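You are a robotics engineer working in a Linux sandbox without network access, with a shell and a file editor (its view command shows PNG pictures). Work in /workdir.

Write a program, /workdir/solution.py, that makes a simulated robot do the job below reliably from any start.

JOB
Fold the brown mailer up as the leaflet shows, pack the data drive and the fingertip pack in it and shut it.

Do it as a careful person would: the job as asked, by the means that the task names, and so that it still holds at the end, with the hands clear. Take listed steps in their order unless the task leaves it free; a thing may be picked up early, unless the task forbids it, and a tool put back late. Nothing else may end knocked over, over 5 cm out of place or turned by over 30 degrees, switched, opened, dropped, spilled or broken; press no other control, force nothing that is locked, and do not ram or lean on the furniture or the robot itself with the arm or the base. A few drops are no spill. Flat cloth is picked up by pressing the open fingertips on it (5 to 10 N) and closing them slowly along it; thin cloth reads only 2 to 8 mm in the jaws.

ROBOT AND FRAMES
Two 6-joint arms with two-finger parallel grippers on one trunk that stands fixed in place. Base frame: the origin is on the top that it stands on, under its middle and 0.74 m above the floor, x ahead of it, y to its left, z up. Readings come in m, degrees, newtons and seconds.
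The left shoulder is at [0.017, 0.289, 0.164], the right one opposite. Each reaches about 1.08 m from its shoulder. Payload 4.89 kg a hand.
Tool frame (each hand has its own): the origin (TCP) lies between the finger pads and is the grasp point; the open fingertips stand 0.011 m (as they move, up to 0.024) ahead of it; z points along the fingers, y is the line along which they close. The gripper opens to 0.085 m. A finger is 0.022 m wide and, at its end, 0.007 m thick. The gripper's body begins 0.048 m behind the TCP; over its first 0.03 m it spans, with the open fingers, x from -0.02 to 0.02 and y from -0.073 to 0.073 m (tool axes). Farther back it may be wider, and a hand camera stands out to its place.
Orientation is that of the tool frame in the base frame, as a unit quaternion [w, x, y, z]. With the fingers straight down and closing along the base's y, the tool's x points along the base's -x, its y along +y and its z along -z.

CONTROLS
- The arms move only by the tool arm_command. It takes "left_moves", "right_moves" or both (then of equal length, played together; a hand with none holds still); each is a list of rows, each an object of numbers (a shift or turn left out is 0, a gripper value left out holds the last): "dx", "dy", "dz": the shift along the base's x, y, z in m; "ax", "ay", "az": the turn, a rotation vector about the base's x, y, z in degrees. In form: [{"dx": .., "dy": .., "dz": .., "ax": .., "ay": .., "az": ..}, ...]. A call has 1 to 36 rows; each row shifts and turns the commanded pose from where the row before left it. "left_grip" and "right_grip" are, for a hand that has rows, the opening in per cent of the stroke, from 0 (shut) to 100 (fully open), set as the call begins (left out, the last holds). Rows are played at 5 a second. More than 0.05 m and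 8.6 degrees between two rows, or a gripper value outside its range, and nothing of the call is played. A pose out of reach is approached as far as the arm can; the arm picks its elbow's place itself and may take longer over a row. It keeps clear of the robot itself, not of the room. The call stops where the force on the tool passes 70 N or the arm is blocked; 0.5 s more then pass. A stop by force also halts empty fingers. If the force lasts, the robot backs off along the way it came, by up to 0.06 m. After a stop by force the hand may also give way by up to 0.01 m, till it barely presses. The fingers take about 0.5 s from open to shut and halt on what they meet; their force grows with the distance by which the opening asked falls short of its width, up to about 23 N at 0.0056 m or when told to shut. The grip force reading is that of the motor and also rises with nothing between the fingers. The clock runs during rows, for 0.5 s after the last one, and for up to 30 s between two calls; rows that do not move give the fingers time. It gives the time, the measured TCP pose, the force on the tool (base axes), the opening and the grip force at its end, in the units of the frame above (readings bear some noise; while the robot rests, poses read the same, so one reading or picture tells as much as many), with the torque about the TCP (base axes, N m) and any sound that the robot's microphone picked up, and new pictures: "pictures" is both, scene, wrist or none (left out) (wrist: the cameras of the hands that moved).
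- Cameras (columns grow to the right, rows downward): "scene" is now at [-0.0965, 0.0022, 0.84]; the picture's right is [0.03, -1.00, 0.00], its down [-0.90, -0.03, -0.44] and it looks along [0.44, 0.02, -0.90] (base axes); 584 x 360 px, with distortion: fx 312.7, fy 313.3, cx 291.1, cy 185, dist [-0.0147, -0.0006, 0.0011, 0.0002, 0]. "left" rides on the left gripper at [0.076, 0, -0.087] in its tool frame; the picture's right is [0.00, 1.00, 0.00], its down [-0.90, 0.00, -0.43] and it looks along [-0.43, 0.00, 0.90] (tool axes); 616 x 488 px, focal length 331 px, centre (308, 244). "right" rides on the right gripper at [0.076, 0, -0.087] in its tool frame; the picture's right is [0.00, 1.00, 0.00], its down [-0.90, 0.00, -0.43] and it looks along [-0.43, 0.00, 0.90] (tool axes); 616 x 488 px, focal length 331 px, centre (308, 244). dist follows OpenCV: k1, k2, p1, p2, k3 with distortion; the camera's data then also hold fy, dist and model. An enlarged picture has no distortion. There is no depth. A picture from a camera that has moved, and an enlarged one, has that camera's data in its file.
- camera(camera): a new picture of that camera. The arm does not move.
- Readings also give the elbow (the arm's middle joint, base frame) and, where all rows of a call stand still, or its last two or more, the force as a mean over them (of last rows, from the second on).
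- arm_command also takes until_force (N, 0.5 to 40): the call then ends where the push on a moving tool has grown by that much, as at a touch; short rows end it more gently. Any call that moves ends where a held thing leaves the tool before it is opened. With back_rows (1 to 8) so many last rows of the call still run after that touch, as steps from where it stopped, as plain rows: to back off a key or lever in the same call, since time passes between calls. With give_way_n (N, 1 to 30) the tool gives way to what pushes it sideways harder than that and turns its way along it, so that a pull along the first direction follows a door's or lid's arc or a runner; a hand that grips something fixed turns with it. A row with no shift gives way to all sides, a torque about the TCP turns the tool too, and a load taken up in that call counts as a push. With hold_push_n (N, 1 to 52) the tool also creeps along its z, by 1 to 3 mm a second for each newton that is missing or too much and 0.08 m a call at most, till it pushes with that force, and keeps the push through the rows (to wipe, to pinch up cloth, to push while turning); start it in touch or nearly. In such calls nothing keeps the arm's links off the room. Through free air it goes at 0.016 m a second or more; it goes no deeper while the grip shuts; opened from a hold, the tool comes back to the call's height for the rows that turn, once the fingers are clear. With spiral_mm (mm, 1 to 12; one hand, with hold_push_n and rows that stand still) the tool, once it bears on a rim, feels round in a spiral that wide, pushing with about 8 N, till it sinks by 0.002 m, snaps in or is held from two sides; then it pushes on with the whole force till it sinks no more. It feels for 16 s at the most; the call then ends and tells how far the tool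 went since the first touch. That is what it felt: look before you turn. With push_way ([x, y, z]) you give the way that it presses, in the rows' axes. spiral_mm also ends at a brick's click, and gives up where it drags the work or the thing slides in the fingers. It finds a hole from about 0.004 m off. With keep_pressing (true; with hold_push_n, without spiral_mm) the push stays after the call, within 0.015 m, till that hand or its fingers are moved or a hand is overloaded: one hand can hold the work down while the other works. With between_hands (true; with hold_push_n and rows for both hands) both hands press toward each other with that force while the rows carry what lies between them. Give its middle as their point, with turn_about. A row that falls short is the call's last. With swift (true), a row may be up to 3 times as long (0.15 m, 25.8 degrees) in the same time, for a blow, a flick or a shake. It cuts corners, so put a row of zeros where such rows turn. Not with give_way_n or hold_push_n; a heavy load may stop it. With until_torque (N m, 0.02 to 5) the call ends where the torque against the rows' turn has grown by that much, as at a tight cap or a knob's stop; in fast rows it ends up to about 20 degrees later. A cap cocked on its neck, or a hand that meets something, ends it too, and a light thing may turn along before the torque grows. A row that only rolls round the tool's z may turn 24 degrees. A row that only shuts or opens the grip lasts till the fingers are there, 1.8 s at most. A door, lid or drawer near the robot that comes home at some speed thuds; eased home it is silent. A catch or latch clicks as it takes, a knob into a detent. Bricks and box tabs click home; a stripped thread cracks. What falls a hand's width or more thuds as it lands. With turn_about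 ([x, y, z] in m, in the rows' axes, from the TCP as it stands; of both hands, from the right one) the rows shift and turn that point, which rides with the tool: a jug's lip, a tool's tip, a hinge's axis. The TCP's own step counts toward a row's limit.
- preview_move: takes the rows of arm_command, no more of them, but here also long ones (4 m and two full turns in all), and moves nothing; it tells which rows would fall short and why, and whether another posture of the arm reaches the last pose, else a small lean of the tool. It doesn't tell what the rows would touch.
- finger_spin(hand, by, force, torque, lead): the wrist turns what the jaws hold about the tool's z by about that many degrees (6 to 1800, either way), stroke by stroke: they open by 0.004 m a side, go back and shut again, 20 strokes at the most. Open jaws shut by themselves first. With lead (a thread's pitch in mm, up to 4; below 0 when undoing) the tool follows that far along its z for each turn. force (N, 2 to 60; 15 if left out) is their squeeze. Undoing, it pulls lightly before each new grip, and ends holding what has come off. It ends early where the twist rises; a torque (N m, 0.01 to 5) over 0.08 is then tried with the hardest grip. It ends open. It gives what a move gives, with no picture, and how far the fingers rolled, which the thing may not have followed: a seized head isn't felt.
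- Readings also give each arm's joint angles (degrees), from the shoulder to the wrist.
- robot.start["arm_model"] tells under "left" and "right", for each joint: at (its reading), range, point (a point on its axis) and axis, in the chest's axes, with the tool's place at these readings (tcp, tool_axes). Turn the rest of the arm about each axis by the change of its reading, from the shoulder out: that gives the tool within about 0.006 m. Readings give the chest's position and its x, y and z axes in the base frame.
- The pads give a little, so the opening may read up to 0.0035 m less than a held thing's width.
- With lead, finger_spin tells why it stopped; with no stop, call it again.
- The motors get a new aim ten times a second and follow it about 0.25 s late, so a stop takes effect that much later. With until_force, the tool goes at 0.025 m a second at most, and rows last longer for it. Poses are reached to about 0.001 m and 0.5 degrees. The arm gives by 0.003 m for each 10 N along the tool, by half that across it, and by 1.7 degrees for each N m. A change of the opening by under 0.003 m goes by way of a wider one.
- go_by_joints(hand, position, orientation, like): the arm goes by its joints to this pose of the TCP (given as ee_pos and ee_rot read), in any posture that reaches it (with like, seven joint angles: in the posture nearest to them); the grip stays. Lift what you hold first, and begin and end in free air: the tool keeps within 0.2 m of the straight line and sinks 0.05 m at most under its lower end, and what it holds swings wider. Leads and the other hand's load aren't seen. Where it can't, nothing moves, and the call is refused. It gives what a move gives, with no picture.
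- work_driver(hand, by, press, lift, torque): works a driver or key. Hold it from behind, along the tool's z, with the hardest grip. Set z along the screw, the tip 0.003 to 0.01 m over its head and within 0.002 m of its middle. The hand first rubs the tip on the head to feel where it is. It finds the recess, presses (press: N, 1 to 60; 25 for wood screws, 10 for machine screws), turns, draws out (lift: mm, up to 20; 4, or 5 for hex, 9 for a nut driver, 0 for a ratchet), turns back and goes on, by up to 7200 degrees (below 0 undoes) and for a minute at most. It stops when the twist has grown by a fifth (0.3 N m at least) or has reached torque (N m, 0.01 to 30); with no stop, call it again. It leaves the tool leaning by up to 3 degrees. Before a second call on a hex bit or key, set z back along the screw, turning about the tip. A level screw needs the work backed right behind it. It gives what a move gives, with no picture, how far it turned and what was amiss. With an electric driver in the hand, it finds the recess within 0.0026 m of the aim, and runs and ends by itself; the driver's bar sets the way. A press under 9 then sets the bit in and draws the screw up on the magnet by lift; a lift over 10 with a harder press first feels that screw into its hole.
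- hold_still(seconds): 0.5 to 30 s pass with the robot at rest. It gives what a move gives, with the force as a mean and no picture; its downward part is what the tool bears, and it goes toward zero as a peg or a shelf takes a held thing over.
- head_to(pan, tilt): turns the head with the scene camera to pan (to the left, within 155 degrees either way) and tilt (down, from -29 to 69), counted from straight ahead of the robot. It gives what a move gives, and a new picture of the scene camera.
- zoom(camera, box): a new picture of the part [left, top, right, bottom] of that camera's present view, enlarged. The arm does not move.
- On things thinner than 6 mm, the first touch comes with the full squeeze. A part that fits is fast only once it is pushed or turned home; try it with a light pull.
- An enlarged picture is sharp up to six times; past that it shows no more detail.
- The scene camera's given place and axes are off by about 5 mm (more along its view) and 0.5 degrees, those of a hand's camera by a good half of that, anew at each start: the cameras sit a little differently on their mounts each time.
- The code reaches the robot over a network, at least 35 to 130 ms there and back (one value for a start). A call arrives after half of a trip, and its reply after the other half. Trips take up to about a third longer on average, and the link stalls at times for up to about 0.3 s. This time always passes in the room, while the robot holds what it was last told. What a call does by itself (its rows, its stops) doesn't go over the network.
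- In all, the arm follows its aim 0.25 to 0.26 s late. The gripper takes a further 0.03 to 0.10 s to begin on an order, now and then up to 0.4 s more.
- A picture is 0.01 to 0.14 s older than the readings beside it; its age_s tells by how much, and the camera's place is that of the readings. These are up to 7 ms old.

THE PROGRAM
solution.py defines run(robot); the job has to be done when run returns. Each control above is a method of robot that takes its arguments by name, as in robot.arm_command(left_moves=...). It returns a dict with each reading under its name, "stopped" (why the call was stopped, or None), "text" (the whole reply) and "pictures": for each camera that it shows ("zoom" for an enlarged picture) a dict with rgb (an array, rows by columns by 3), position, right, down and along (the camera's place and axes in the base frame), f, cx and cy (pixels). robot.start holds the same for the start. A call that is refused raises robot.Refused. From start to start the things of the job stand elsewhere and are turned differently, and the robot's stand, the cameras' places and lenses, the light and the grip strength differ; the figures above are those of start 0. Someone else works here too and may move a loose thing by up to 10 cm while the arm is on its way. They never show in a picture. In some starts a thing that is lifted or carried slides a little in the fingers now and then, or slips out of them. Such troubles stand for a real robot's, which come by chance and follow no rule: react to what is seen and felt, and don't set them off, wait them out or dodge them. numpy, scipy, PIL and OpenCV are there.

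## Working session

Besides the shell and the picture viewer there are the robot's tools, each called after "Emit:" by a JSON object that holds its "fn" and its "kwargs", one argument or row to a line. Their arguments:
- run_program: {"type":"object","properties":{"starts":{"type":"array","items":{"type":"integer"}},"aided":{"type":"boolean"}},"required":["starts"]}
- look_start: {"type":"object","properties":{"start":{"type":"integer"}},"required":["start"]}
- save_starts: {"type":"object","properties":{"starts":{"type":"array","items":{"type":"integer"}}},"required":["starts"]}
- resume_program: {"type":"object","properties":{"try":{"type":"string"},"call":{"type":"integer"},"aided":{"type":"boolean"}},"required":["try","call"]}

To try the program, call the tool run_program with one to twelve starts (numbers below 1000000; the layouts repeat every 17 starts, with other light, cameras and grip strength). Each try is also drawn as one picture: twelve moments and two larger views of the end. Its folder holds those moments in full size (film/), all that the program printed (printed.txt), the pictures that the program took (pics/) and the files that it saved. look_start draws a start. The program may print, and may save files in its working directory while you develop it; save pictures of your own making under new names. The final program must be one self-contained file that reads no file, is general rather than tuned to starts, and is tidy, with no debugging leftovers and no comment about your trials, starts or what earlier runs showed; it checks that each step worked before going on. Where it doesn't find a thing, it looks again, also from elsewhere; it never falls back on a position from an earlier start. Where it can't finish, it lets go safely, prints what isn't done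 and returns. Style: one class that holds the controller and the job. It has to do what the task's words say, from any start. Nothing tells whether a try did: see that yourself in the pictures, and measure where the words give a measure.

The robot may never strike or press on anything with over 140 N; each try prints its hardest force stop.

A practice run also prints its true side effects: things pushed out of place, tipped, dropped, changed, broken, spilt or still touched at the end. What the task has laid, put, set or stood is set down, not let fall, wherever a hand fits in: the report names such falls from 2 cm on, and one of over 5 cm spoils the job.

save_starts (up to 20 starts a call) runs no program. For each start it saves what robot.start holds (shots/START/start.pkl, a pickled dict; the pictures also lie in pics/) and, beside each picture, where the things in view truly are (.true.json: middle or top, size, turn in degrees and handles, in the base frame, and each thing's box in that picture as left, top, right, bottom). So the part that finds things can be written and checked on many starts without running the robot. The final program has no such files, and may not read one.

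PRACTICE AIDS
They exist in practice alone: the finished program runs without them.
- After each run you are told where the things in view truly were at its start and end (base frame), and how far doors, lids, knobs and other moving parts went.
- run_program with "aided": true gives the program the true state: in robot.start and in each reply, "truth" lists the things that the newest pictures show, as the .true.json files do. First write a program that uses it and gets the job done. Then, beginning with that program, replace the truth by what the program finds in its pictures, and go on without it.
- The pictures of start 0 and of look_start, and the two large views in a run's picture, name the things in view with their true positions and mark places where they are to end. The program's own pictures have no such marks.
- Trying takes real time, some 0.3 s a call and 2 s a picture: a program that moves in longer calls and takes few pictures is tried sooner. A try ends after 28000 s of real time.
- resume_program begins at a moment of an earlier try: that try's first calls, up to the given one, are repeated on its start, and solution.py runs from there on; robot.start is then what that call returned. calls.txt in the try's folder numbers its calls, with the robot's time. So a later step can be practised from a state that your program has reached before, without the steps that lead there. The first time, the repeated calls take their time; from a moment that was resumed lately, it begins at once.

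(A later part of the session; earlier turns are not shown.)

```bash
cd /workdir; ls; wc -l src/*; cat mk.sh
```

```text
__pycache__
arm.py
dry.py
dry2.py
dry3.py
edge.py
exp.py
exp_full.py
exp_side1.py
fitprev.py
geo.py
last.sh
lg.sh
lib.py
lib_v2.py
mk.sh
mont.py
pics
rect.py
res.sh
runs
shots
sm.py
solution.py
src
src_043
start0
tmp
  167 src/10_head.py
  259 src/20_pictures.py
  220 src/30_arm.py
  122 src/40_poses.py
  304 src/50_control.py
  550 src/60_job.py
  100 src/dev.py
 1722 total
#!/bin/sh
# mk.sh [final]: builds solution.py from src
cd /workdir
if [ "$1" = final ]; then cat src/[1-6]*.py > solution.py; else cat src/[1-6]*.py src/dev.py $1 > solution.py; fi
python -c "import ast;ast.parse(open('solution.py').read())"
```

```bash
cd /workdir; cat src/10_head.py src/20_pictures.py
```

```text
"""Fold a roll-end mailer from its flat blank, pack two things in it and shut it.

Lengths are in mm and angles in degrees; metres appear only at the robot's interface.
The box frame has its origin under the middle of the mailer's floor, u toward the front wall,
v to the left and z up. A side of the box, and a hand, is +1 for left and -1 for right;
an end is +1 for the front wall and -1 for the back wall, which carries the lid.
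A pose is a pair (position of the TCP, rotation).
"""
import itertools

import cv2
import numpy as np
from scipy.optimize import least_squares
from scipy.spatial.transform import Rotation as Rot

LEFT, RIGHT = 1, -1
FRONT, BACK = 1, -1
HAND = {LEFT: 'left', RIGHT: 'right'}
UP = np.array([0., 0., 1.])
DOWN = Rot.from_quat([0, 1, 0, 0])

# The blank: thickness, and where its creases lie.
CARD = 3.0
END_CREASE, SIDE_CREASE, EAR_CREASE, WING_CREASE = 66.5, 108.0, 105.2, 97.2
WALL, LID, TUCK, WALL_TOP = 63.2, 130.6, 57.0, 6.7
EAR_END = 167.2

# The opening of the jaws that puts one finger on the tuck flap and the other over the lid.
LID_GAP = 42

# How far the room's wall, which the elbows could reach, lies behind the table's front edge.
ROOM_DEPTH = 740

# The things to pack: length, width and height inside any bevel, their colour, and their width in the jaws.
ITEMS = {'data drive': ((85., 49., 15.), 'dark', 52.), 'fingertip pack': ((75., 48., 20.), 'blue', 48.)}


# ---------------------------------------------------------------- geometry

def vec(*values):
    return np.array(values, float)


def cs(angle):
    return np.cos(np.radians(angle)), np.sin(np.radians(angle))


def wrap(angle, period=360):
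    return (angle + period / 2) % period - period / 2


def rx(angle):
    return Rot.from_rotvec([np.radians(angle), 0, 0])


def ry(angle):
    return Rot.from_rotvec([0, np.radians(angle), 0])


def rz(angle):
    return Rot.from_rotvec([0, 0, np.radians(angle)])


def span(start, end, step=7.5):
    """Even steps from start (left out) to end."""
    return np.linspace(start, end, int(abs(end - start) / step) + 2)[1:]


def near(place, other, distance, angle):
    return np.linalg.norm(place[:2] - other[:2]) < distance and abs(place[2] - other[2]) < angle


def sliding(place, goal, distance=7.5, angle=2.25):
    """Places (x, y, yaw) in small steps from place (left out) to goal."""
    count = np.ceil(np.linalg.norm(goal[:2] - place[:2]) / distance + abs(goal[2] - place[2]) / angle)
    return list(np.linspace(place, goal, int(count) + 1)[1:])


def rectangle(u0, u1, v0, v1):
    return [(u0, v0), (u1, v0), (u1, v1), (u0, v1)]


def blank_panels():
    """Each panel of the flat blank: its parent, a point on its crease, the crease's axis, its outline."""
    lid, tuck = -END_CREASE - WALL, -END_CREASE - WALL - LID
    top = SIDE_CREASE + WALL
    inner = top + WALL_TOP
    panels = {
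        'floor': (None, (0, 0), (0, 0), rectangle(-END_CREASE, END_CREASE, -SIDE_CREASE, SIDE_CREASE)),
        ('wall', FRONT): ('floor', (END_CREASE, 0), (0, -1), rectangle(END_CREASE, 129, -EAR_CREASE, EAR_CREASE)),
        ('wall', BACK): ('floor', (-END_CREASE, 0), (0, 1), rectangle(lid, -END_CREASE, -EAR_CREASE, EAR_CREASE)),
        'lid': (('wall', BACK), (lid, 0), (0, 1), rectangle(tuck, lid, -WING_CREASE, WING_CREASE)),
        'tuck': ('lid', (tuck, 0), (0, 1), [(tuck, -91.3), (tuck, 91.3), (-300, 91.3), (-312, 85), (tuck - TUCK, 72),
                                            (tuck - TUCK, -72), (-312, -85), (-300, -91.3)]),
    }
    for s in (LEFT, RIGHT):
        def add(name, parent, crease, outline):
            panels[name] = (parent, (0, s * crease), (s, 0), [(u, s * v) for u, v in outline])
        for e in (FRONT, BACK):
            add(('ear', e, s), ('wall', e), EAR_CREASE, [(e * u, v) for u, v in (
                (69.5, EAR_CREASE), (127.5, EAR_CREASE), (125.5, 142.5), (112, EAR_END), (69.5, EAR_END))])
        add(('outer', s), 'floor', SIDE_CREASE, rectangle(-68, 68, SIDE_CREASE, top))
        add(('top', s), ('outer', s), top, rectangle(-64, 64, top, inner))
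        add(('inner', s), ('top', s), inner, [(-63.5, inner), (63.5, inner), (61, 240.5), (-61, 240.5)])
        add(('wing', s), 'lid', WING_CREASE, [(-132.5, WING_CREASE), (-141, 117), (-160, 135), (-188, 151),
                                              (-233.5, 151), (-253, WING_CREASE)])
    return panels


def side_angles(side, outer, top, inner):
    return {('outer', side): outer, ('top', side): top, ('inner', side): inner}


def side_doubts(side):
    """A side wall is locked, sprung open after rolling, sprung back after raising, or flat."""
    return [side_angles(side, *angles) for angles in ((90, 88, 92), (51, 32, 68), (51, 20, 30), (48, 0, 0), (0, 0, 0))]


PANELS = blank_panels()
FORMED = {('wall', FRONT): 90, ('wall', BACK): 90, **side_angles(LEFT, 90, 90, 90), **side_angles(RIGHT, 90, 90, 90)}
WALL_DOUBTS = [[{('wall', end): angle} for angle in (0, 15, 30, 45, 60, 72, 82)] for end in (BACK, FRONT)]
LID_DOUBTS = [[{'lid': lid, 'tuck': tuck} for lid, tuck in (
    (0, 0), (3, 58), (20, 60), (30, 60), (38, 60), (45, 60), (52, 60), (72, 100), (80, 96), (89, 91))]]


def mailer_plates(place, fold):
    """The mailer at place (x, y, yaw) with its creases at the angles in fold.

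    A plate is (rotation matrix, offset, outline, thickness).
    """
    plates = {}
    for name, (parent, point, axis, outline) in PANELS.items():
        if parent is None:
            turn, offset = rz(place[2]).as_matrix(), vec(place[0], place[1], 0)
        else:
            crease = vec(*point, CARD / 2)
            bend = cv2.Rodrigues(vec(*axis, 0) * np.radians(fold.get(name, 0)))[0]
            turn, offset = plates[parent][:2]
            turn, offset = turn @ bend, offset + turn @ (crease - bend @ crease)
        plates[name] = (turn, offset, np.array(outline, float), CARD)
    return plates


def item_plates(name, place, z=0.):
    length, width, height = ITEMS[name][0]
    outline = np.array(rectangle(-length / 2, length / 2, -width / 2, width / 2))
    return {name: (rz(place[2]).as_matrix(), vec(place[0], place[1], z), outline, height)}


def plate_corners(plate):
    turn, offset, outline, thickness = plate
    return np.vstack([np.c_[outline, np.full(len(outline), z)] for z in (0, thickness)]) @ turn.T + offset


def plate_distance(plate, points):
    """Distance of each point from a convex plate."""
    turn, offset, outline, thickness = plate
    local = (points - offset) @ turn
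    edge = np.roll(outline, -1, 0) - outline
    arm = local[:, None, :2] - outline
    along = np.clip((arm * edge).sum(-1) / (edge * edge).sum(-1), 0, 1)
    aside = np.linalg.norm(arm - along[..., None] * edge, axis=-1).min(1)
    cross = edge[:, 0] * arm[..., 1] - edge[:, 1] * arm[..., 0]
    aside[(cross >= 0).all(1) | (cross <= 0).all(1)] = 0
    return np.hypot(aside, np.maximum(np.abs(local[:, 2] - thickness / 2) - thickness / 2, 0))


# ---------------------------------------------------------------- pictures
# A view is a dict: camera, position, axes (right, down, along as columns), focal, centre, dist,
# rgb (the table is white at 1) and clear (0 where the robot is in the way).

def corrected(view, error):
    """The view with its camera shifted (mm) and turned (degrees) in its own axes."""
    turn = cv2.Rodrigues(np.radians(error[3:]))[0]
    return dict(view, position=view['position'] + view['axes'] @ error[:3], axes=view['axes'] @ turn)


def project(view, points):
    """Pixels of points, and the size of a pixel at each of them."""
    local = (points - view['position']) @ view['axes']
    depth = np.maximum(local[..., 2], 20)
    x, y = np.clip(local[..., 0] / depth, -3, 3), np.clip(local[..., 1] / depth, -3, 3)
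    k1, k2, p1, p2, k3 = view['dist']
    r2 = np.minimum(x * x + y * y, 3)
    radial = 1 + r2 * (k1 + r2 * (k2 + r2 * k3))
    bent = np.stack([x * radial + 2 * p1 * x * y + p2 * (r2 + 2 * x * x),
                     y * radial + p1 * (r2 + 2 * y * y) + 2 * p2 * x * y], -1)
    return bent * view['focal'] + view['centre'], depth / view['focal'][0]


def sample(image, pixels, outside=0.):
    """The image's values at rows of pixels."""
    return cv2.remap(image, pixels.astype(np.float32), None, cv2.INTER_LINEAR,
                     borderMode=cv2.BORDER_CONSTANT, borderValue=outside)


def clear_of(view, spheres):
    """An image that is 0 where the spheres are seen, else 1."""
    clear = np.ones(view['rgb'].shape[:2], np.float32)
    spheres = spheres[(spheres[:, :3] - view['position']) @ view['axes'][:, 2] > spheres[:, 3] + 20]
    for (x, y), size, radius in zip(*project(view, spheres[:, :3]), spheres[:, 3]):
        cv2.circle(clear, (int(x), int(y)), int((radius + 3) / size), 0, -1)
    return clear


def colour_maps(view, colour):
    """Two images: how surely (-1 to 1) a pixel has the colour, and a level that steps at its edges."""
    if colour not in view:
        rgb = cv2.GaussianBlur(view['rgb'], (0, 0), 0.7)
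        red, green, blue = cv2.split(rgb)
        total = red + green + blue + 0.05
        if colour == 'brown':
            level = red - blue
            sure = np.minimum(level / total - 0.075, (green - blue) / total - 0.035) / 0.035
        elif colour == 'blue':
            level = -red
            sure = ((blue - red) / np.clip(total, 0.7, 1.2) - 0.14) / 0.08
        elif colour == 'dark':
            level = -np.maximum(red, blue)
            bright = cv2.blur(cv2.dilate(cv2.blur(np.maximum(red, blue), (5, 5)), np.ones((61, 61))), (21, 21))
            sure = (0.6 + level / np.maximum(bright, 0.5)) / 0.08
        else:
            level = red
            sure = (red - 0.5) / 0.1
        view[colour] = np.clip(sure, -1, 1) * view['clear'], level
    return view[colour]


def silhouette(view, plates):
    mask = np.zeros(view['rgb'].shape[:2], np.uint8)
    for plate in plates.values():
        pixels = project(view, plate_corners(plate))[0]
        cv2.fillConvexPoly(mask, cv2.convexHull(np.round(pixels * 16).astype(np.int32)), 1, shift=4)
    return mask.astype(np.float32)


def outline_points(view, plates, spacing=4):
    """Points on the plates' outline in a view: their plates' names, their places on them, outward normals."""
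    mask = silhouette(view, plates)
    found = {}
    for name, (turn, offset, outline, thickness) in plates.items():
        local, edge = [], []
        for a, b in zip(outline, np.roll(outline, -1, 0)):
            count = int(np.linalg.norm(b - a) / spacing) + 1
            local += [(*(a + (b - a) * (i + 0.5) / count), 0) for i in range(count)]
            edge += [(*(b - a) / np.linalg.norm(b - a), 0)] * count
        low, edge = np.array(local), np.array(edge)
        high = low + thickness * UP
        at_low, at_high, ahead, middle = (project(view, p @ turn.T + offset)[0] for p in (
            low, high, low + edge, (low + high).mean(0) / 2))
        normal = (ahead - at_low) @ np.array([[0., -1], [1, 0]])
        normal /= np.linalg.norm(normal, axis=1, keepdims=True) + 1e-9
        normal *= np.sign((((at_low + at_high) / 2 - middle) * normal).sum(1))[:, None]
        upper = (((at_high - at_low) * normal).sum(1) > 0)[:, None]
        pixels = np.where(upper, at_high, at_low)
        free = sample(mask, pixels[:, None] + normal[:, None] * vec(2.5, 5)[:, None], 1).max(1) < 0.5
        if free.any():
            found[name] = np.where(upper, high, low)[free], normal[free]
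    return found


def match_edges(view, plates, colour, reach):
    """Pair the plates' outline with the nearest edges of the colour, at most reach mm away.

    Gives the pairs (plate, points on it, normals, pixels) and how many outline points there were.
    """
    sure, level = colour_maps(view, colour)
    pairs, total = [], 0
    for name, (local, normal) in outline_points(view, plates).items():
        pixels, scale = project(view, local @ plates[name][0].T + plates[name][1])
        half = int(2 * max(reach / scale.mean(), 2))
        steps = np.arange(-half - 6, half + 7) / 2
        line = pixels[:, None] + normal[:, None] * steps[:, None]
        is_in, value = sample(sure, line, np.nan), sample(level, line, np.nan)
        middle = np.arange(6, len(steps) - 6)
        step = sum(value[:, middle - k] - value[:, middle + k] for k in (1, 2, 3))
        real = (is_in[:, middle - 6] > 0) & (is_in[:, middle + 6] < 0)
        step = np.nan_to_num(np.where(real, step, 0))
        best = (step * (1 - 0.4 * np.abs(steps[middle]) / steps[middle[-1]])).argmax(1)
        rows = np.flatnonzero((best > 0) & (best < len(middle) - 1))
        before, peak, after = (step[rows, best[rows] + k] for k in (-1, 0, 1))
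        good = (before > 0) & (after > 0)
        shift = np.clip(0.5 * (before - after) / np.minimum(before - 2 * peak + after, -1e-6), -1, 1)
        rows, distance = rows[good], (steps[middle[best[rows]]] + shift / 2)[good]
        total += (np.abs(is_in[:, [half, half + 12]]) > 0).all(1).sum()
        if len(rows):
            pairs.append((name, local[rows], normal[rows], pixels[rows] + normal[rows] * distance[:, None]))
    return pairs, total


def edge_errors(view, plates, pairs):
    errors = [np.zeros(0)]
    for name, local, normal, target in pairs:
        pixels, scale = project(view, local @ plates[name][0].T + plates[name][1])
        errors.append(((pixels - target) * normal).sum(1) * scale)
    return np.concatenate(errors)


def fit_outline(model, guess, spread, colour, reaches):
    """Fit the parameters of model, which gives (views, plates), to the colour's edges.

    Gives the parameters and the share of the outline that then lies on an edge.
    """
    guess, spread = np.array(guess, float), np.array(spread, float)
    values = guess.copy()
    for reach in reaches:
        views, plates = model(values)
        matches = [match_edges(view, plates, colour, reach) for view in views]

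        def errors(trial):
            views, plates = model(trial)
            return np.concatenate([edge_errors(view, plates, pairs) for view, (pairs, _) in zip(views, matches)])

        def softened(trial):
            error, soft = errors(trial), max(reach / 4, 0.7)
            return np.r_[np.sign(error) * np.sqrt(np.log1p((error / soft) ** 2)) * soft / 2, (trial - guess) / spread]

        values = least_squares(softened, values, x_scale=spread, max_nfev=6).x
    return values, (np.abs(errors(values)) < 2).sum() / max(sum(total for _, total in matches), 1)


def overlap(views, place, fold):
    """Area (square cm) of the mailer's silhouette that is card, less the area that is not."""
    plates = mailer_plates(place, fold)
    return sum((silhouette(view, plates) * colour_maps(view, 'brown')[0]).sum() * project(view, plates['floor'][1])[1] ** 2
               for view in views) / 100


def search_place(views, probes, xs, ys, yaws):
    """The place (x, y, yaw) where one of the views best shows the probes' colours, and that score.

    A probe is (colour, 1 to have it or -1 not to, points relative to the place). The score, -1 to 1, is
    midway between the probes' mean and the worst of them; what lies outside a picture counts nothing.
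    """
    def scores(view, grid, yaw, share=slice(None)):
        each = [sign * sample(colour_maps(view, colour)[0],
                              project(view, grid[:, None] + rz(yaw).apply(points[share]))[0]).mean(1)
                for colour, sign, points in probes]
        return (np.mean(each, 0) + np.min(each, 0)) / 2

    grid = np.array([(x, y, 0) for x in xs for y in ys], float)
    best = None, -np.inf
    for view in views:
        rough = sum(scores(view, grid, yaw, slice(i % 7, None, 7)) for i, yaw in enumerate(yaws[::len(yaws) // 9]))
        likely = grid[np.argsort(-rough)[:400]]
        for yaw in yaws:
            score = scores(view, likely, yaw)
            if score.max() > best[1]:
                best = vec(*likely[score.argmax(), :2], yaw), score.max()
    return best


def ring(length, width, z):
    """Points round a rectangle."""
    corners = np.array(rectangle(-length / 2, length / 2, -width / 2, width / 2))
    return np.array([(*(a + (b - a) * f), z) for a, b in zip(corners, np.roll(corners, -1, 0))
                     for f in np.arange(8) / 8])


def item_probes(name):
    (length, width, height), colour, _ = ITEMS[name]
    around = ring(length + 30, width + 30, height / 2)
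    probes = [(colour, 1, ring(length - 9, width - 9, height)), (colour, -1, around), ('bright', 1, around)]
    if colour == 'dark':
        probes.append(('bright', 1, ring(30, 22, height)))
    return probes


def mailer_probes(view, place, fold):
    """Points that are card, and points just outside the outline as this view sees it."""
    plates = mailer_plates(place, fold)
    inside, outside = [], []
    for name, (local, normal) in outline_points(view, plates, spacing=15).items():
        points = local @ plates[name][0].T + plates[name][1]
        outward = 10 * normal @ view['axes'][:, :2].T
        inside.append(points - outward)
        outside.append(points + outward)
    return [('brown', sign, rz(-place[2]).apply(np.vstack(points) - vec(*place[:2], 0)))
            for sign, points in ((1, inside), (-1, outside))]


def locate_mailer(views, place, fold):
    """The share of the mailer's outline that is found, its place and its crease angles, from a guess at both.

    Where the guess leads to a poor fit, other leans of the back wall are tried, and then other places.
    """
    def fit(place, fold):
        values, share = fit_outline(lambda x: (views, mailer_plates(x[:3], dict(zip(fold, x[3:])))),
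                                    [*place, *fold.values()], [20, 20, 8] + [3] * len(fold), 'brown', (14, 6, 3))
        return share, values[:3], dict(zip(fold, values[3:]))

    def best_lean(place):
        fits = [fit(place, fold)]
        for change in (-7, 7, -14):
            if fold.get(('wall', BACK)) and max(share for share, _, _ in fits) < 0.88:
                fits.append(fit(place, {**fold, ('wall', BACK): fold['wall', BACK] + change}))
        return max(fits, key=lambda result: result[0])

    nearby = best_lean(place)
    if nearby[0] > 0.7:
        return nearby
    shifts = np.arange(-150, 151, 10)
    found, _ = search_place(views[:1], mailer_probes(views[0], place, fold), place[0] + shifts, place[1] + shifts,
                            place[2] + np.arange(-44, 45, 4))
    return max(nearby, best_lean(found), key=lambda result: result[0])


def inside_box(view, place, name):
    """Where in the box (u, v) a thing lies; None if it isn't there."""
    grid = np.array([[(u, v, 15.) for u in range(-60, 61, 2)] for v in range(-96, 97, 2)])
    pixels = project(view, grid @ rz(place[2]).as_matrix().T + vec(*place[:2], 0))[0]
    blue, brown = (sample(colour_maps(view, colour)[0], pixels) for colour in ('blue', 'brown'))
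    mask = blue > 0 if ITEMS[name][1] == 'blue' else (blue < 0) & (brown < 0)
    mask = cv2.morphologyEx(mask.astype(np.uint8), cv2.MORPH_OPEN, np.ones((3, 3))) > 0
    return grid[mask, :2].mean(0) if 4 * mask.sum() > 0.45 * np.prod(ITEMS[name][0][:2]) else None


def table_edge(view):
    """The x of the table's front edge."""
    xs, ys = np.arange(250., 600), np.arange(-450., 450, 10)
    pixels = project(view, np.array([[(x, y, 0) for x in xs] for y in ys]))[0]
    level = sample(colour_maps(view, 'bright')[1], pixels, np.nan)
    drop = np.nan_to_num(level[:, :-4] - level[:, 4:])
    return xs[np.clip(drop, 0, None).sum(0).argmax()] + 2
```

```bash
cd /workdir; cat src/30_arm.py src/40_poses.py
```

```text
# ---------------------------------------------------------------- arm and gripper

def tip_reach(gap):
    """How far the fingertips stand ahead of the TCP."""
    return float(np.interp(gap, [0, 20, 40, 60, 75, 85], [23.8, 23.8, 22.3, 18.9, 14.6, 11]))


def tip_corners(turn, gap=0):
    return turn.apply([(a * 11, b * (gap / 2 + 7), tip_reach(gap)) for a in (1, -1) for b in (1, -1)])


def with_tip_at(point, turn, gap=0):
    return np.asarray(point, float) - turn.apply(tip_reach(gap) * UP), turn


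def touching(point, normal, turn, gap=0):
    """The pose whose fingertips, centred over point, just touch the plane there with this outer normal."""
    corners, normal = tip_corners(turn, gap), np.asarray(normal, float)
    middle = corners.mean(0)
    return np.asarray(point, float) - middle - normal * ((corners - middle) @ normal).min(), turn


def pointing(along, x):
    """The tool's rotation from the way that its fingers point and, roughly, its x axis."""
    along, x = np.asarray(along, float) / np.linalg.norm(along), np.asarray(x, float)
    x = x - along * (x @ along)
    x /= np.linalg.norm(x)
    return Rot.from_matrix(np.c_[x, np.cross(along, x), along])


def leaning(hand, forward=0, outward=0, yaw=90):
    """Fingers down, wrist leant forward and outward; the camera is behind at yaw 0 and outside at 90."""
    return ry(forward) * rx(-hand * outward) * rz(-hand * yaw) * DOWN


def shifted(pose, *shift):
    return pose[0] + vec(*shift), pose[1]


def column(pose, heights):
    return [shifted(pose, 0, 0, height) for height in heights]


def withdrawn(pose, distance):
    return pose[0] - pose[1].apply(distance * UP), pose[1]


def hinged(pose, point, turn):
    return point + turn.apply(pose[0] - point), turn * pose[1]


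def line(start, end, step=40, count=None):
    twist = (end[1] * start[1].inv()).as_rotvec()
    count = count or int(max(np.linalg.norm(end[0] - start[0]) / step, np.degrees(np.linalg.norm(twist)) / 7.5)) + 1
    return [(start[0] + (end[0] - start[0]) * f, Rot.from_rotvec(twist * f) * start[1])
            for f in np.arange(1, count + 1) / count]


def wrist_frame(hand, pose):
    """Shoulder, wrist, and the arm's plane (ahead, aside, down the wrist's link) for a pose in the base frame."""
    along = pose[1].apply(UP)
    shoulder, wrist = vec(60, 420 * hand, 164), pose[0] - 242 * along
    x, y, _ = wrist - shoulder
    pan = np.arctan2(y, x) + hand * np.arcsin(134 / max(np.hypot(x, y), 134))
    ahead, aside = vec(np.cos(pan), np.sin(pan), 0), hand * vec(np.sin(pan), -np.cos(pan), 0)
    pitch = np.arctan2(-along @ ahead, -along[2])
    return shoulder, wrist, ahead, aside, ahead * np.cos(pitch) - UP * np.sin(pitch)


def wrist_roll(hand, pose):
    """The last joint's angle, about the tool's z."""
    link, (x, _, along) = wrist_frame(hand, pose)[-1], pose[1].as_matrix().T
    return np.degrees(np.arctan2(np.cross(x, link) @ along, -link @ x))


def swing(hand, start, end, count=None):
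    """A straight path in the base frame that turns the tool the way that keeps its last joint in range."""
    a, b = start[1].apply(UP), end[1].apply(UP)
    tilt = np.cross(a, b)
    tilt *= np.arctan2(np.linalg.norm(tilt), a @ b) / (np.linalg.norm(tilt) + 1e-9)
    first, last = wrist_roll(hand, start), wrist_roll(hand, end)
    turning = np.degrees(np.linalg.norm(tilt)) + abs(last - first)
    count = count or int(max(np.linalg.norm(end[0] - start[0]) / 40, turning / 7)) + 1
    path = []
    for f in np.arange(1, count + 1) / count:
        position, turn = start[0] + (end[0] - start[0]) * f, Rot.from_rotvec(tilt * f) * start[1]
        path.append((position, turn * rz(first + (last - first) * f - wrist_roll(hand, (position, turn)))))
    return path


def arm_model(hand, pose, gap):
    """Whether the arm can take a pose in the base frame, and the spheres (x, y, z, radius) that then cover
    the upper arm, the lower arm, the gripper and its fingers."""
    shoulder, wrist, ahead, aside, link = wrist_frame(hand, pose)
    along = pose[1].apply(UP)
    cuff = wrist - 100 * link - 134 * aside
    out = cuff - shoulder
    bend = np.arccos(np.clip((out @ out - 425 ** 2 - 392 ** 2) / (2 * 425 * 392), -1, 1))
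    lift = np.arctan2(out @ ahead, out[2]) - np.arctan2(392 * np.sin(bend), 425 + 392 * np.cos(bend))
    nod = np.degrees(lift + bend - np.arctan2(-link[2], link @ ahead))
    reached = (np.hypot(*(wrist - shoulder)[:2]) > 150 and 15 < np.degrees(bend) < 156 and -60 < nod < 265
               and abs(along @ aside) < 0.97 and abs(wrist_roll(hand, pose)) < 170)
    upper = ahead * np.sin(lift) + UP * np.cos(lift)
    elbow = shoulder + 425 * upper

    def on_tool(*point):
        return pose[0] + turn @ point

    tip, half, turn = tip_reach(gap), gap / 2, pose[1].as_matrix()
    upper_arm = rods((shoulder - 140 * UP, shoulder + 20 * UP, 66, 4),
                     (shoulder + 38 * aside, shoulder + 158 * aside, 60, 4),
                     (shoulder + 138 * aside, elbow + 138 * aside, 52, 10),
                     (elbow + 27 * aside, elbow + 147 * aside, 55, 3))
    lower_arm = rods((elbow, cuff, 40, 11), (cuff - 13 * aside, cuff + 127 * aside, 40, 5),
                     (wrist - 110 * link, wrist + 10 * link, 40, 4))
    gripper = rods((wrist - 20 * along, on_tool(0, 0, -105), 40, 6), (on_tool(0, -50, -75), on_tool(0, 50, -75), 20, 5),
                   (on_tool(80, 0, -98), on_tool(45, 0, -112), 21, 2), (on_tool(-42, 0, -92), on_tool(-42, 0, -110), 20, 2))
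    fingers = rods(*[(on_tool(0, s * (half + 3), tip - 10), on_tool(0, s * (half + 22), tip - 55), 11, 6) for s in (1, -1)])
    open_hand = rods((wrist, on_tool(0, 0, -105), 48, 5), (on_tool(0, -59, -55), on_tool(0, 59, -55), 26, 4),
                     (on_tool(0, -46, 0), on_tool(0, 46, 0), 17, 3))
    reached &= sphere_gap(open_hand, upper_arm[:-3]) > 35
    return reached, (upper_arm, lower_arm, gripper, fingers)


def rods(*rods):
    """Rows of spheres, each row given by its two ends, the radius and their number."""
    return np.array([(*(a + (b - a) * i / (count - 1)), radius) for a, b, radius, count in rods for i in range(count)])


def sphere_gap(some, others):
    return (np.linalg.norm(some[:, None, :3] - others[:, :3], axis=-1) - some[:, 3:] - others[:, 3]).min()


MAST = rods((0 * UP, 20 * UP, 50, 2), (60 * UP, 780 * UP, 42, 19))


def clearance(hand, pose, gap, other, plates, edge, load=None):
    """The least room (mm) that an arm has beyond its margins; below 0 where the pose won't do.

    other are the spheres of the other arm, edge is the table's, load a carried thing's spheres in the tool frame.
    """
    reached, (upper, lower, body, fingers) = arm_model(hand, pose, gap)
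    if not reached:
        return -100
    if load is not None:
        fingers = np.vstack([fingers, np.c_[pose[0] + pose[1].apply(load[:, :3]), load[:, 3]]])
    arm = np.vstack([upper[4:], lower, body])

    def above_table(spheres):
        return (np.hypot(np.maximum(spheres[:, 0] - edge, 0), np.maximum(spheres[:, 2], 0)) - spheres[:, 3]).min()

    room = min(sphere_gap(np.vstack([lower[11:], body]), upper[:-3]) - 18, sphere_gap(fingers, upper) - 10,
               sphere_gap(arm, MAST) - 5, sphere_gap(fingers, MAST) - 3, above_table(arm) - 8,
               3 * (above_table(fingers) + 6), sphere_gap(np.vstack([arm, fingers]), other) - 22,
               (arm[:, 0] - arm[:, 3]).min() - (edge - ROOM_DEPTH) - 25)
    for plate in plates:
        if room > -20:
            room = min(room, (plate_distance(plate, arm[:, :3]) - arm[:, 3]).min() - 4,
                       (plate_distance(plate, fingers[:, :3]) - fingers[:, 3]).min())
    return room


def path_clearance(hand, path, *surroundings):
    room = np.inf
    for pose in path[::-1]:
        room = min(room, clearance(hand, pose, *surroundings))
        if room < 0:
            break
    return room


def route(hand, start, end, *surroundings):
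    """A free path in the base frame: straight, or by a point further up or out. None if there is none.

    From a start that is itself too near something, the path may not come any nearer.
    """
    least = min(clearance(hand, start, *surroundings) - 3, 0)
    direct = swing(hand, start, end)
    middle = swing(hand, start, end, 2)[0]
    detours = [[shifted(start, x, 0, z)] for x, z in ((0, 70), (70, 30))]
    detours += [[shifted(middle, x, hand * y, z)] for x, y, z in ((60, 0, 40), (130, 0, 60), (60, 0, 160), (200, 60, 160))]
    detours += [[shifted(start, x, 0, z), shifted(end, x, 0, z)] for x, z in ((0, 120), (100, 100), (60, 220))]
    detours += [[(vec(x, hand * y, z), parked(hand)[1])] for x, y, z in itertools.product((400, 520), (0, 150, -150), (200, 330))]
    for stops in [[]] + detours:
        stops = [start, *stops, end]
        path = direct if len(stops) == 2 else [pose for a, b in zip(stops, stops[1:]) for pose in swing(hand, a, b)]
        if all(clearance(hand, pose, *surroundings) >= (least if i < 4 else 0) for i, pose in enumerate(path)):
            return path
    return None


def parked(hand):
    """Out of the way, with the hand's camera on the mailer."""
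    return vec(430, 320 * hand, 260), leaning(hand, 12, 22)


def overview(hand, x, y, lean, yaw):
    return vec(x, y * hand, 285), leaning(hand, lean, 0, yaw)


def rows_between(start, end):
    turn = np.degrees((end[1] * start[1].inv()).magnitude())
    return int(max(np.linalg.norm(end[0] - start[0]) / 48, turn / 8.4)) + 1


def alike(one, other):
    return np.linalg.norm(one[0] - other[0]) < 10 and np.degrees((one[1] * other[1].inv()).magnitude()) < 4


def as_rows(poses):
    steps = [np.r_[(b[0] - a[0]) / 1000, np.degrees((b[1] * a[1].inv()).as_rotvec())] for a, b in zip(poses, poses[1:])]
    return [dict(zip(('dx', 'dy', 'dz', 'ax', 'ay', 'az'), step.tolist())) for step in steps]


def nearest_on(poses, pose):
    """The row of a path, and the pose within it, that are nearest to a pose."""
    fine = [(row, between) for row, (a, b) in enumerate(zip(poses, poses[1:])) for between in [a] + line(a, b, 0.3)]
    return min(fine, key=lambda entry: np.linalg.norm(entry[1][0] - pose[0]))


# ---------------------------------------------------------------- hand poses on the mailer (box frame)

def with_wall(pose, end, angle):
    """A pose given on the flat end wall, when that wall stands at angle."""
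    return hinged(pose, vec(end * END_CREASE, 0, CARD / 2), ry(-end * angle))


def corner_finger(hand, side, room, z, lean):
    """A shut finger in the corner between an ear and a side flap, leant over the card so as not to ride up on it."""
    end = -hand * side
    return touching((end * (75 + room), hand * (EAR_END + 11 + room), z), UP, leaning(hand, -10 * end, -lean))


def ear_pinch(end, side, angle, away=0):
    c, s = cs(58 if end == BACK else 40)
    pose = vec(end * (END_CREASE + 46), side * 154, CARD / 2), pointing((-c * end, -s * side, 0), (s * end, -c * side, 0))
    return with_wall(withdrawn(pose, away), end, angle)


def back_wall_push(side, angle, away=0):
    point, turn = with_wall((vec(-END_CREASE - 50, side * 40, -away), Rot.identity()), BACK, angle)
    c, s = cs(np.interp(angle, [68, 135], [58, 0]))
    return touching(point, turn.apply(-UP), rz(-side * 25) * pointing((s, 0, -c), (-1, 0, 0)))


def front_wall_pinch(hand, angle, away=0):
    pose = vec(END_CREASE + 46 + away, hand * 62, CARD / 2), pointing((-1, 0, 0), (0, hand, 0))
    return with_wall(pose, FRONT, angle)


def from_side(side, inward, forward=0):
    """Fingers tilted from straight down toward the box's middle; the wrist leans to the front."""
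    (ci, si), (cf, sf) = cs(inward), cs(forward)
    return pointing((-sf, -side * si * cf, -ci * cf), (1, 0, 0))


def ear_push(end, side, angle, wall, away=0):
    if end == BACK:
        tool = from_side(side, np.interp(angle, [40, 130], [55, 15]), np.interp(angle, [15, 75], [0, 27]))
    else:
        tool = from_side(side, np.interp(angle, [0, 100], [25, 20]), np.interp(angle, [90, 150], [0, -2]))
    c, s = cs(angle)
    normal = vec(0, side * s, -c)
    flat = vec(end * (END_CREASE + 32), side * (EAR_CREASE + 42 * c), CARD / 2 + 42 * s) + normal * (CARD / 2 + away)
    point, turn = with_wall((flat, Rot.identity()), end, wall)
    return touching(point, turn.apply(normal), tool)


def side_wall_push(side, angle, away=0):
    c, s = cs(angle)
    normal = vec(0, side * s, -c)
    point = vec(30, side * (SIDE_CREASE + 40 * c), CARD / 2 + 40 * s) + normal * (CARD / 2 + away)
    return touching(point, normal, from_side(side, np.interp(angle, [0, 60], [100, 90])))


def side_roll(side, bend, gap):
    """Open fingertips astride the upright outer wall and the inner wall, which is bent over by bend."""
    def way(angle):
        return vec(*cs(angle))
    crease = vec(SIDE_CREASE, CARD / 2 + WALL)
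    outer = crease + CARD / 2 * way(0)
    inner = crease + WALL_TOP * way(90 + bend / 2) + CARD / 2 * way(bend)
    depth = min((gap - np.linalg.norm(inner - outer)) / (2 * cs(bend / 2)[0]), 52) if bend < 170 else 48
    v, z = (outer - depth * way(90) + inner + depth * way(90 + bend)) / 2
    tool = from_side(side, 90 - bend / 2, np.interp(bend, [40, 130], [0, 20]))
    return with_tip_at((np.interp(bend, [40, 130], [15, 0]), side * v, z), tool, gap)


def tuck_pinch(hand, depth=66, lid=0, tuck=0):
    """A pinch from above on the tuck flap of the upright lid, carried along by the two creases."""
    pose = with_tip_at((-END_CREASE, hand * 55, CARD / 2 + WALL + LID + TUCK - depth), pointing(-UP, (0, hand, 0)))
    pose = hinged(pose, vec(-END_CREASE, 0, CARD / 2 + WALL + LID), ry(tuck))
    return hinged(pose, vec(-END_CREASE, 0, CARD / 2 + WALL), ry(lid))


def wing_push(side, angle, away=0):
    c, s = cs(angle)
    normal = vec(-c, side * s, 0)
    point = vec(-END_CREASE + 42 * s, side * (WING_CREASE + 42 * c), 145) + normal * (CARD / 2 + away)
    return touching(point, normal, leaning(side, np.interp(angle, [15, 115], [0, 34]), np.interp(angle, [30, 130], [0, 15])))


def tipped(angle):
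    """The upward direction tipped toward the front wall."""
    c, s = cs(angle)
    return vec(s, 0, c)


def tuck_push(hand, lid, tuck, away=0):
    """The front finger on the outside of the tuck flap, where it both bends the flap and brings the lid down."""
    tool = pointing(-tipped(np.interp(lid, [6, 33, 55], [0, 26, 32])), (0, hand, 0))
    normal = tipped(lid + tuck - 90)
    point = vec(-67, 0, CARD / 2 + WALL) + LID * tipped(lid) + 32 * tipped(lid + tuck) + normal * (CARD / 2 + away)
    front = np.sign(tool.apply((0, 1, 0))[0])
    tip = tool.apply([(0, front * (LID_GAP / 2 + thick), tip_reach(LID_GAP)) for thick in (0, 7)])
    return point - tip.mean(0) - normal * ((tip - tip.mean(0)) @ normal).min(), tool


def lid_press(hand, lid):
    """The rear finger of the same hand on top of the lid, while the front one swings clear of the flap."""
    tool = pointing(-tipped(np.interp(lid, [73, 81, 91], [32, 4, -6])), (0, hand, 0))
    rear = -np.sign(tool.apply((0, 1, 0))[0])
    point = vec(-66, 0, CARD / 2 + WALL) + np.interp(lid, [73, 81], [92, 100]) * tipped(lid) + CARD / 2 * tipped(lid - 90)
    return point - tool.apply((0, rear * LID_GAP / 2, tip_reach(LID_GAP))), tool


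def item_grasp(place, z, lean, spin, offset, skew=0):
    """Jaws across a thing at place (x, y, yaw), wrist leant along its length, lowest fingertip corner at z."""
    point = vec(*place[:2], z) + rz(place[2]).apply((offset, 0, 0))
    return touching(point, UP, rz(place[2] + skew) * ry(lean) * rz(spin) * DOWN, 50)


def to_base(place, pose):
    turn = rz(place[2])
    return vec(*place[:2], 0) + turn.apply(pose[0]), turn * pose[1]


def to_box(place, pose):
    turn = rz(-place[2])
    return turn.apply(pose[0] - vec(*place[:2], 0)), turn * pose[1]
```

```bash
cd /workdir; cat src/50_control.py
```

```text
# ---------------------------------------------------------------- the controller and the job

class MailerJob:
    """A step that goes wrong raises RuntimeError; the hands are then cleared and the step begins anew."""

    def __init__(self, robot):
        self.robot = robot
        self.reply = robot.start
        self.aim = {hand: self.measured(hand) for hand in HAND}
        self.gap = {hand: self.opening(hand) for hand in HAND}
        self.white = {}
        self.camera_error = {camera: np.zeros(6) for camera in ('scene', 'left', 'right')}
        self.scene = None
        self.edge = None
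        self.place = vec(280, 0, 0)
        self.fold = {('outer', LEFT): 0, ('outer', RIGHT): 0}
        self.first_side = LEFT
        self.items = {}
        self.packed = {}
        self.tried_grasps = []

    # ------------------------------------------------------------ moving

    def call(self, control, **arguments):
        self.reply = getattr(self.robot, control)(**arguments)

    def measured(self, hand):
        w, x, y, z = self.reply[HAND[hand] + '_ee_rot']
        return np.array(self.reply[HAND[hand] + '_ee_pos']) * 1000, Rot.from_quat([x, y, z, w])

    def opening(self, hand):
        return self.reply[HAND[hand] + '_finger_gap'] * 1000

    def force(self, hand):
        return np.array(self.reply[HAND[hand] + '_force'])

    def wait(self, seconds):
        self.call('hold_still', seconds=seconds)

    def play(self, paths, gap=None, rest=0, carrying=False, **options):
        """Take hands along paths in the base frame, in step. Tells whether until_force ended the move."""
        length = max(len(path) for path in paths.values()) + rest
        steps = [dict(self.aim)]
        for i in range(length):
            goals = {hand: path[min(i, len(path) - 1)] for hand, path in paths.items()}
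            count = max(rows_between(steps[-1][hand], goal) for hand, goal in goals.items())
            parts = [line(steps[-1][hand], goal, count=count) for hand, goal in goals.items()]
            steps += [dict(zip(goals, poses)) for poses in zip(*parts)]
        steps = steps[1:]
        grips = {}
        if gap is not None:
            self.gap.update(dict.fromkeys(paths, gap))
            grips = {HAND[hand] + '_grip': min(gap / 0.85, 100) for hand in paths}
        while steps:
            batch, steps = steps[:36], steps[36:]
            routes = {hand: [self.aim[hand]] + [step[hand] for step in batch] for hand in paths}
            moves = {HAND[hand] + '_moves': as_rows(route) for hand, route in routes.items()}
            self.call('arm_command', **moves, **grips, **options)
            self.aim.update(batch[-1])
            grips = {}
            stop = self.reply['stopped']
            lag = max(np.linalg.norm(self.measured(hand)[0] - self.aim[hand][0]) for hand in paths)
            if not stop and lag < 25 and 'out of reach' not in self.reply['text']:
                continue
            for hand, route in routes.items():
                row, self.aim[hand] = nearest_on(route, self.measured(hand))
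                if "lies on the row's line" not in self.reply['text']:
                    self.aim[hand] = self.measured(hand)
            if stop and 'as was asked' in stop:
                return True
            if not stop or 'left the tool' not in stop or carrying:
                raise RuntimeError(stop or 'a pose is out of reach')
            return self.play({hand: [step[hand] for step in batch[row:] + steps] for hand in paths}, **options)
        return False

    def follow(self, hand, poses, **options):
        """Along poses in the box frame."""
        return self.play({hand: [to_base(self.place, pose) for pose in poses]}, **options)

    def sweep(self, hand, pose_at, start, end, step, **options):
        return self.follow(hand, [pose_at(angle) for angle in span(start, end, step)], **options)

    def reach(self, hand, pose, step=40, count=None, **options):
        """Straight to a pose in the box frame."""
        return self.play({hand: line(self.aim[hand], to_base(self.place, pose), step, count)}, **options)

    def reach_both(self, goals, step=40, **options):
        """Both hands straight to poses in the base frame."""
        count = max(len(line(self.aim[hand], goal, step)) for hand, goal in goals.items())
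        self.play({hand: line(self.aim[hand], goal, count=count) for hand, goal in goals.items()}, **options)

    def swing_both(self, goals, **options):
        count = max(len(swing(hand, self.aim[hand], goal)) for hand, goal in goals.items())
        self.play({hand: swing(hand, self.aim[hand], goal, count) for hand, goal in goals.items()}, **options)

    def swing_to(self, hand, pose, **options):
        """Through free air to a pose in the box frame."""
        self.play({hand: swing(hand, self.aim[hand], to_base(self.place, pose))}, **options)

    def shift(self, hand, u, v, z, **options):
        return self.reach(hand, shifted(to_box(self.place, self.aim[hand]), u, v, z), **options)

    def withdraw(self, hand, distance, **options):
        self.play({hand: line(self.aim[hand], withdrawn(self.aim[hand], distance))}, **options)

    def grip(self, hand, gap, rest=0):
        self.play({hand: [self.aim[hand]] * 3}, gap, rest)

    def let_go(self, hand, distance=80):
        self.grip(hand, max(self.gap[hand], 50))
        self.withdraw(hand, distance)

    def holds(self, hand, width):
        return width - 8 < self.opening(hand) < width + 22

    def check_pinch(self, hand):
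        if not 1 < self.opening(hand) < 6:
            raise RuntimeError(f'the {HAND[hand]} hand has no hold of the card')

    def pinch(self, hand, pose):
        """Feel the way in along the fingers to a pose in the box frame, and shut the jaws on the card."""
        if self.reach(hand, pose, until_force=8):
            raise RuntimeError(f'the {HAND[hand]} hand meets the card too early')
        self.grip(hand, 0, rest=1)
        self.check_pinch(hand)

    def carry(self, hands, goal):
        """Slide the mailer, which these hands hold, to the place goal."""
        places = [self.place] + sliding(self.place, goal, 12, 4)
        self.play({hand: [to_base(place, to_box(self.place, self.aim[hand])) for place in places] for hand in hands},
                  rest=1)
        self.place = goal
        for hand in hands:
            self.check_pinch(hand)

    # ------------------------------------------------------------ finding ways

    def spheres(self, hand, pose=None):
        return np.vstack(arm_model(hand, pose or self.aim[hand], self.gap[hand])[1])

    def obstacles(self, mailer=None, besides=None):
        """The standing panels of the mailer (as it is, unless given) and the things that lie about."""
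        plates = [plate for name, plate in (mailer or mailer_plates(self.place, self.fold)).items()
                  if name[0] not in ('ear', 'top', 'inner') and plate_corners(plate)[:, 2].max() > 10]
        return plates + [item_plates(name, place)[name] for name, place in self.items.items()
                         if name != besides and name not in self.packed]

    def way(self, hand, goal):
        return route(hand, self.aim[hand], goal, 85, self.spheres(-hand), self.obstacles(), self.edge)

    def travel(self, hand, goal, gap=None):
        """Round whatever is in the way to a pose in the base frame."""
        path = self.way(hand, goal)
        if path is None:
            raise RuntimeError(f'the {HAND[hand]} arm finds no free way')
        self.play({hand: path}, gap)

    def park(self, hand):
        self.travel(hand, parked(hand), gap=85)
        if np.linalg.norm(self.measured(hand)[0] - self.aim[hand][0]) > 3:
            self.aim[hand] = self.measured(hand)

    def clear_hands(self):
        """Let go of the card, back out along the fingers and park."""
        busy = [hand for hand in HAND if np.linalg.norm(self.aim[hand][0] - parked(hand)[0]) > 10]
        busy.sort(key=lambda hand: 1 < self.opening(hand) < 6)
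        for hand in busy:
            try:
                if self.opening(hand) > 1:
                    self.grip(hand, min(self.opening(hand) + 25, 85))
                back = withdrawn(self.aim[hand], 70)
                if back[0][2] < 320 and sphere_gap(self.spheres(hand, back), self.spheres(-hand)) > 20:
                    self.withdraw(hand, 70)
            except RuntimeError:
                self.shift(hand, 0, 0, 30)
        for hand in sorted(busy, key=lambda hand: self.way(hand, parked(hand)) is None):
            self.park(hand)

    # ------------------------------------------------------------ looking

    def make_view(self, camera, picture):
        rgb = picture['rgb'].astype(np.float32)
        if camera not in self.white:
            pixels = rgb[::4, ::4].reshape(-1, 3)
            self.white[camera] = np.median(pixels[pixels.min(1) >= np.percentile(pixels.min(1), 80)], 0)
        dist = picture.get('dist')
        view = corrected(dict(camera=camera, position=np.array(picture['position']) * 1000,
                              axes=np.c_[picture['right'], picture['down'], picture['along']],
                              focal=vec(picture['f'], picture.get('fy', picture['f'])),
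                              centre=vec(picture['cx'], picture['cy']) - 0.5,
                              dist=np.zeros(5) if dist is None else dist, rgb=rgb / self.white[camera]),
                         self.camera_error[camera])
        view['clear'] = clear_of(view, np.vstack([MAST[:4]] + [self.spheres(hand) for hand in HAND]))
        return view

    def view(self, camera):
        return self.make_view(camera, self.robot.camera(camera=camera)['pictures'][camera])

    def zoom(self, points, margin):
        """The scene camera's enlarged view of points, with a margin in mm."""
        pixels, scale = project(self.scene, points)
        size = vec(*self.scene['rgb'].shape[1::-1])
        low, high = pixels.min(0) - margin / scale.mean(), pixels.max(0) + margin / scale.mean()
        half = size / 2 * np.clip(((high - low) / size).max(), 0.17, 0.95)
        middle = np.clip((low + high) / 2, half, size - half)
        box = [int(value) for value in (*(middle - half), *(middle + half))]
        return self.make_view('scene', self.robot.zoom(camera='scene', box=box)['pictures']['zoom'])

    def zoom_on(self, place):
        return self.zoom(vec(*place[:2], 0)[None], 130)

    def look(self, hands=(), doubts=()):
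        """Find the mailer's place anew, and tell how far that is from the old one.

        Each doubt lists other angles that some creases may have; those that the pictures bear out go into fold.
        """
        corners = np.vstack([plate_corners(plate) for plate in mailer_plates(self.place, self.fold).values()])
        hand_views = [self.view(HAND[hand]) for hand in hands]
        for margin in (30, 160):
            views = [self.zoom(corners, margin)] + hand_views
            share, place, seen = locate_mailer(views, self.place, self.fold)
            for others in doubts:
                fits = [overlap(views, place, {**seen, **other}) for other in others]
                if max(fits) > overlap(views, place, seen) + 3:
                    self.fold.update(others[int(np.argmax(fits))])
                    share, place, seen = locate_mailer(views, place, self.fold)
            if share > 0.45:
                if share > 0.8 and ('wall', BACK) in seen:
                    self.fold['wall', BACK] = seen['wall', BACK]
                moved, self.place = place - self.place, place
                return np.linalg.norm(moved[:2]) + 3 * abs(moved[2])
        raise RuntimeError('the mailer is not seen')

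    def check_place(self, hands=()):
        if self.look(hands) > 15:
            raise RuntimeError('the mailer is not where it was')

    def survey(self):
        """Find the blank, the table's edge and the things; the blank's outline also trues up the cameras."""
        self.call('head_to', pan=0, tilt=66)
        self.camera_error = dict.fromkeys(self.camera_error, np.zeros(6))
        views = []
        for vantage in ((380, 150, 22, 0), (440, 300, 0, 90)):
            self.swing_both({hand: overview(hand, *vantage) for hand in HAND}, gap=85, rest=2)
            views += [self.view(HAND[hand]) for hand in HAND]
        self.scene = self.make_view('scene', self.robot.camera(camera='scene')['pictures']['scene'])
        views.append(self.zoom(np.array([(x, y, 0.) for x in (-40, 470) for y in (-420, 420)]), 0))
        found, _ = search_place(views[-1:], mailer_probes(views[-1], self.place, {}), np.arange(60, 450, 10),
                                np.arange(-320, 321, 10), np.arange(-180, 180, 4))
        cameras = list(self.camera_error)

        def model(values):
            errors = dict(zip(cameras, values[3:].reshape(3, 6)))
            return [corrected(view, errors[view['camera']]) for view in views], mailer_plates(values[:3], {})

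        spread = [50, 50, 20, 4, 4, 8, 0.5, 0.5, 0.5] + [3, 3, 4, 0.3, 0.3, 0.3] * 2
        values, share = fit_outline(model, np.r_[found, np.zeros(18)], spread, 'brown', (30, 18, 8, 3, 3))
        if share < 0.7:
            raise RuntimeError('the flat blank is not seen')
        views = model(values)[0]
        self.place, self.camera_error = values[:3], dict(zip(cameras, values[3:].reshape(3, 6)))
        self.edge = table_edge(views[-1])
        for name in ITEMS:
            self.spot_item(name, views)
        self.swing_both({hand: parked(hand) for hand in HAND})
        for name in ITEMS:
            if name not in self.items:
                self.find_item(name)

    def spot_item(self, name, views, last=None, least=0.7):
        """Look for a thing in views, near its last place or anywhere on the table; tell whether it is there."""
        if last is None:
            xs, ys = np.arange(-50, self.edge, 6), np.arange(-660, 661, 6)
        else:
            xs, ys = (middle + np.arange(-130, 131, 4) for middle in last[:2])
        results = [search_place([view], item_probes(name), xs, ys, np.arange(-90, 90, 10)) for view in views]
        place, score = max(results, key=lambda result: result[1])
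        if score < least:
            return False
        views = [view for view, result in zip(views, results)
                 if result[1] > score - 0.15 and np.linalg.norm(result[0][:2] - place[:2]) < 15]
        self.items[name] = fit_outline(lambda x: (views, item_plates(name, x)), place, [10, 10, 10], ITEMS[name][1],
                                       (6, 3))[0]
        return True

    def find_item(self, name):
        """Look for a thing where it was, then all over the table from one vantage after the other."""
        last = self.items.get(name)
        if last is not None and self.spot_item(name, [self.zoom_on(last)], last, 0.8):
            return
        side = LEFT if last is None or last[1] > 0 else RIGHT
        vantages = [(400, 200, 22, 0), (440, 520, 20, 0), (420, 400, 20, 110), (440, 60, 5, 0), (360, 330, 35, 0)]
        if last is not None and abs(last[1]) > 380:
            vantages.insert(0, vantages.pop(1))
        for vantage in vantages:
            for hand in (side, -side):
                self.travel(hand, overview(hand, *vantage), gap=85)
                half = np.array([(x, hand * y, 0.) for x in (-40, self.edge) for y in (-50, 600)])
                found = self.spot_item(name, [self.view(HAND[hand]), self.zoom(half, 0)])
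                self.park(hand)
                if found:
                    return
        raise RuntimeError(f'the {name} is not seen')
```

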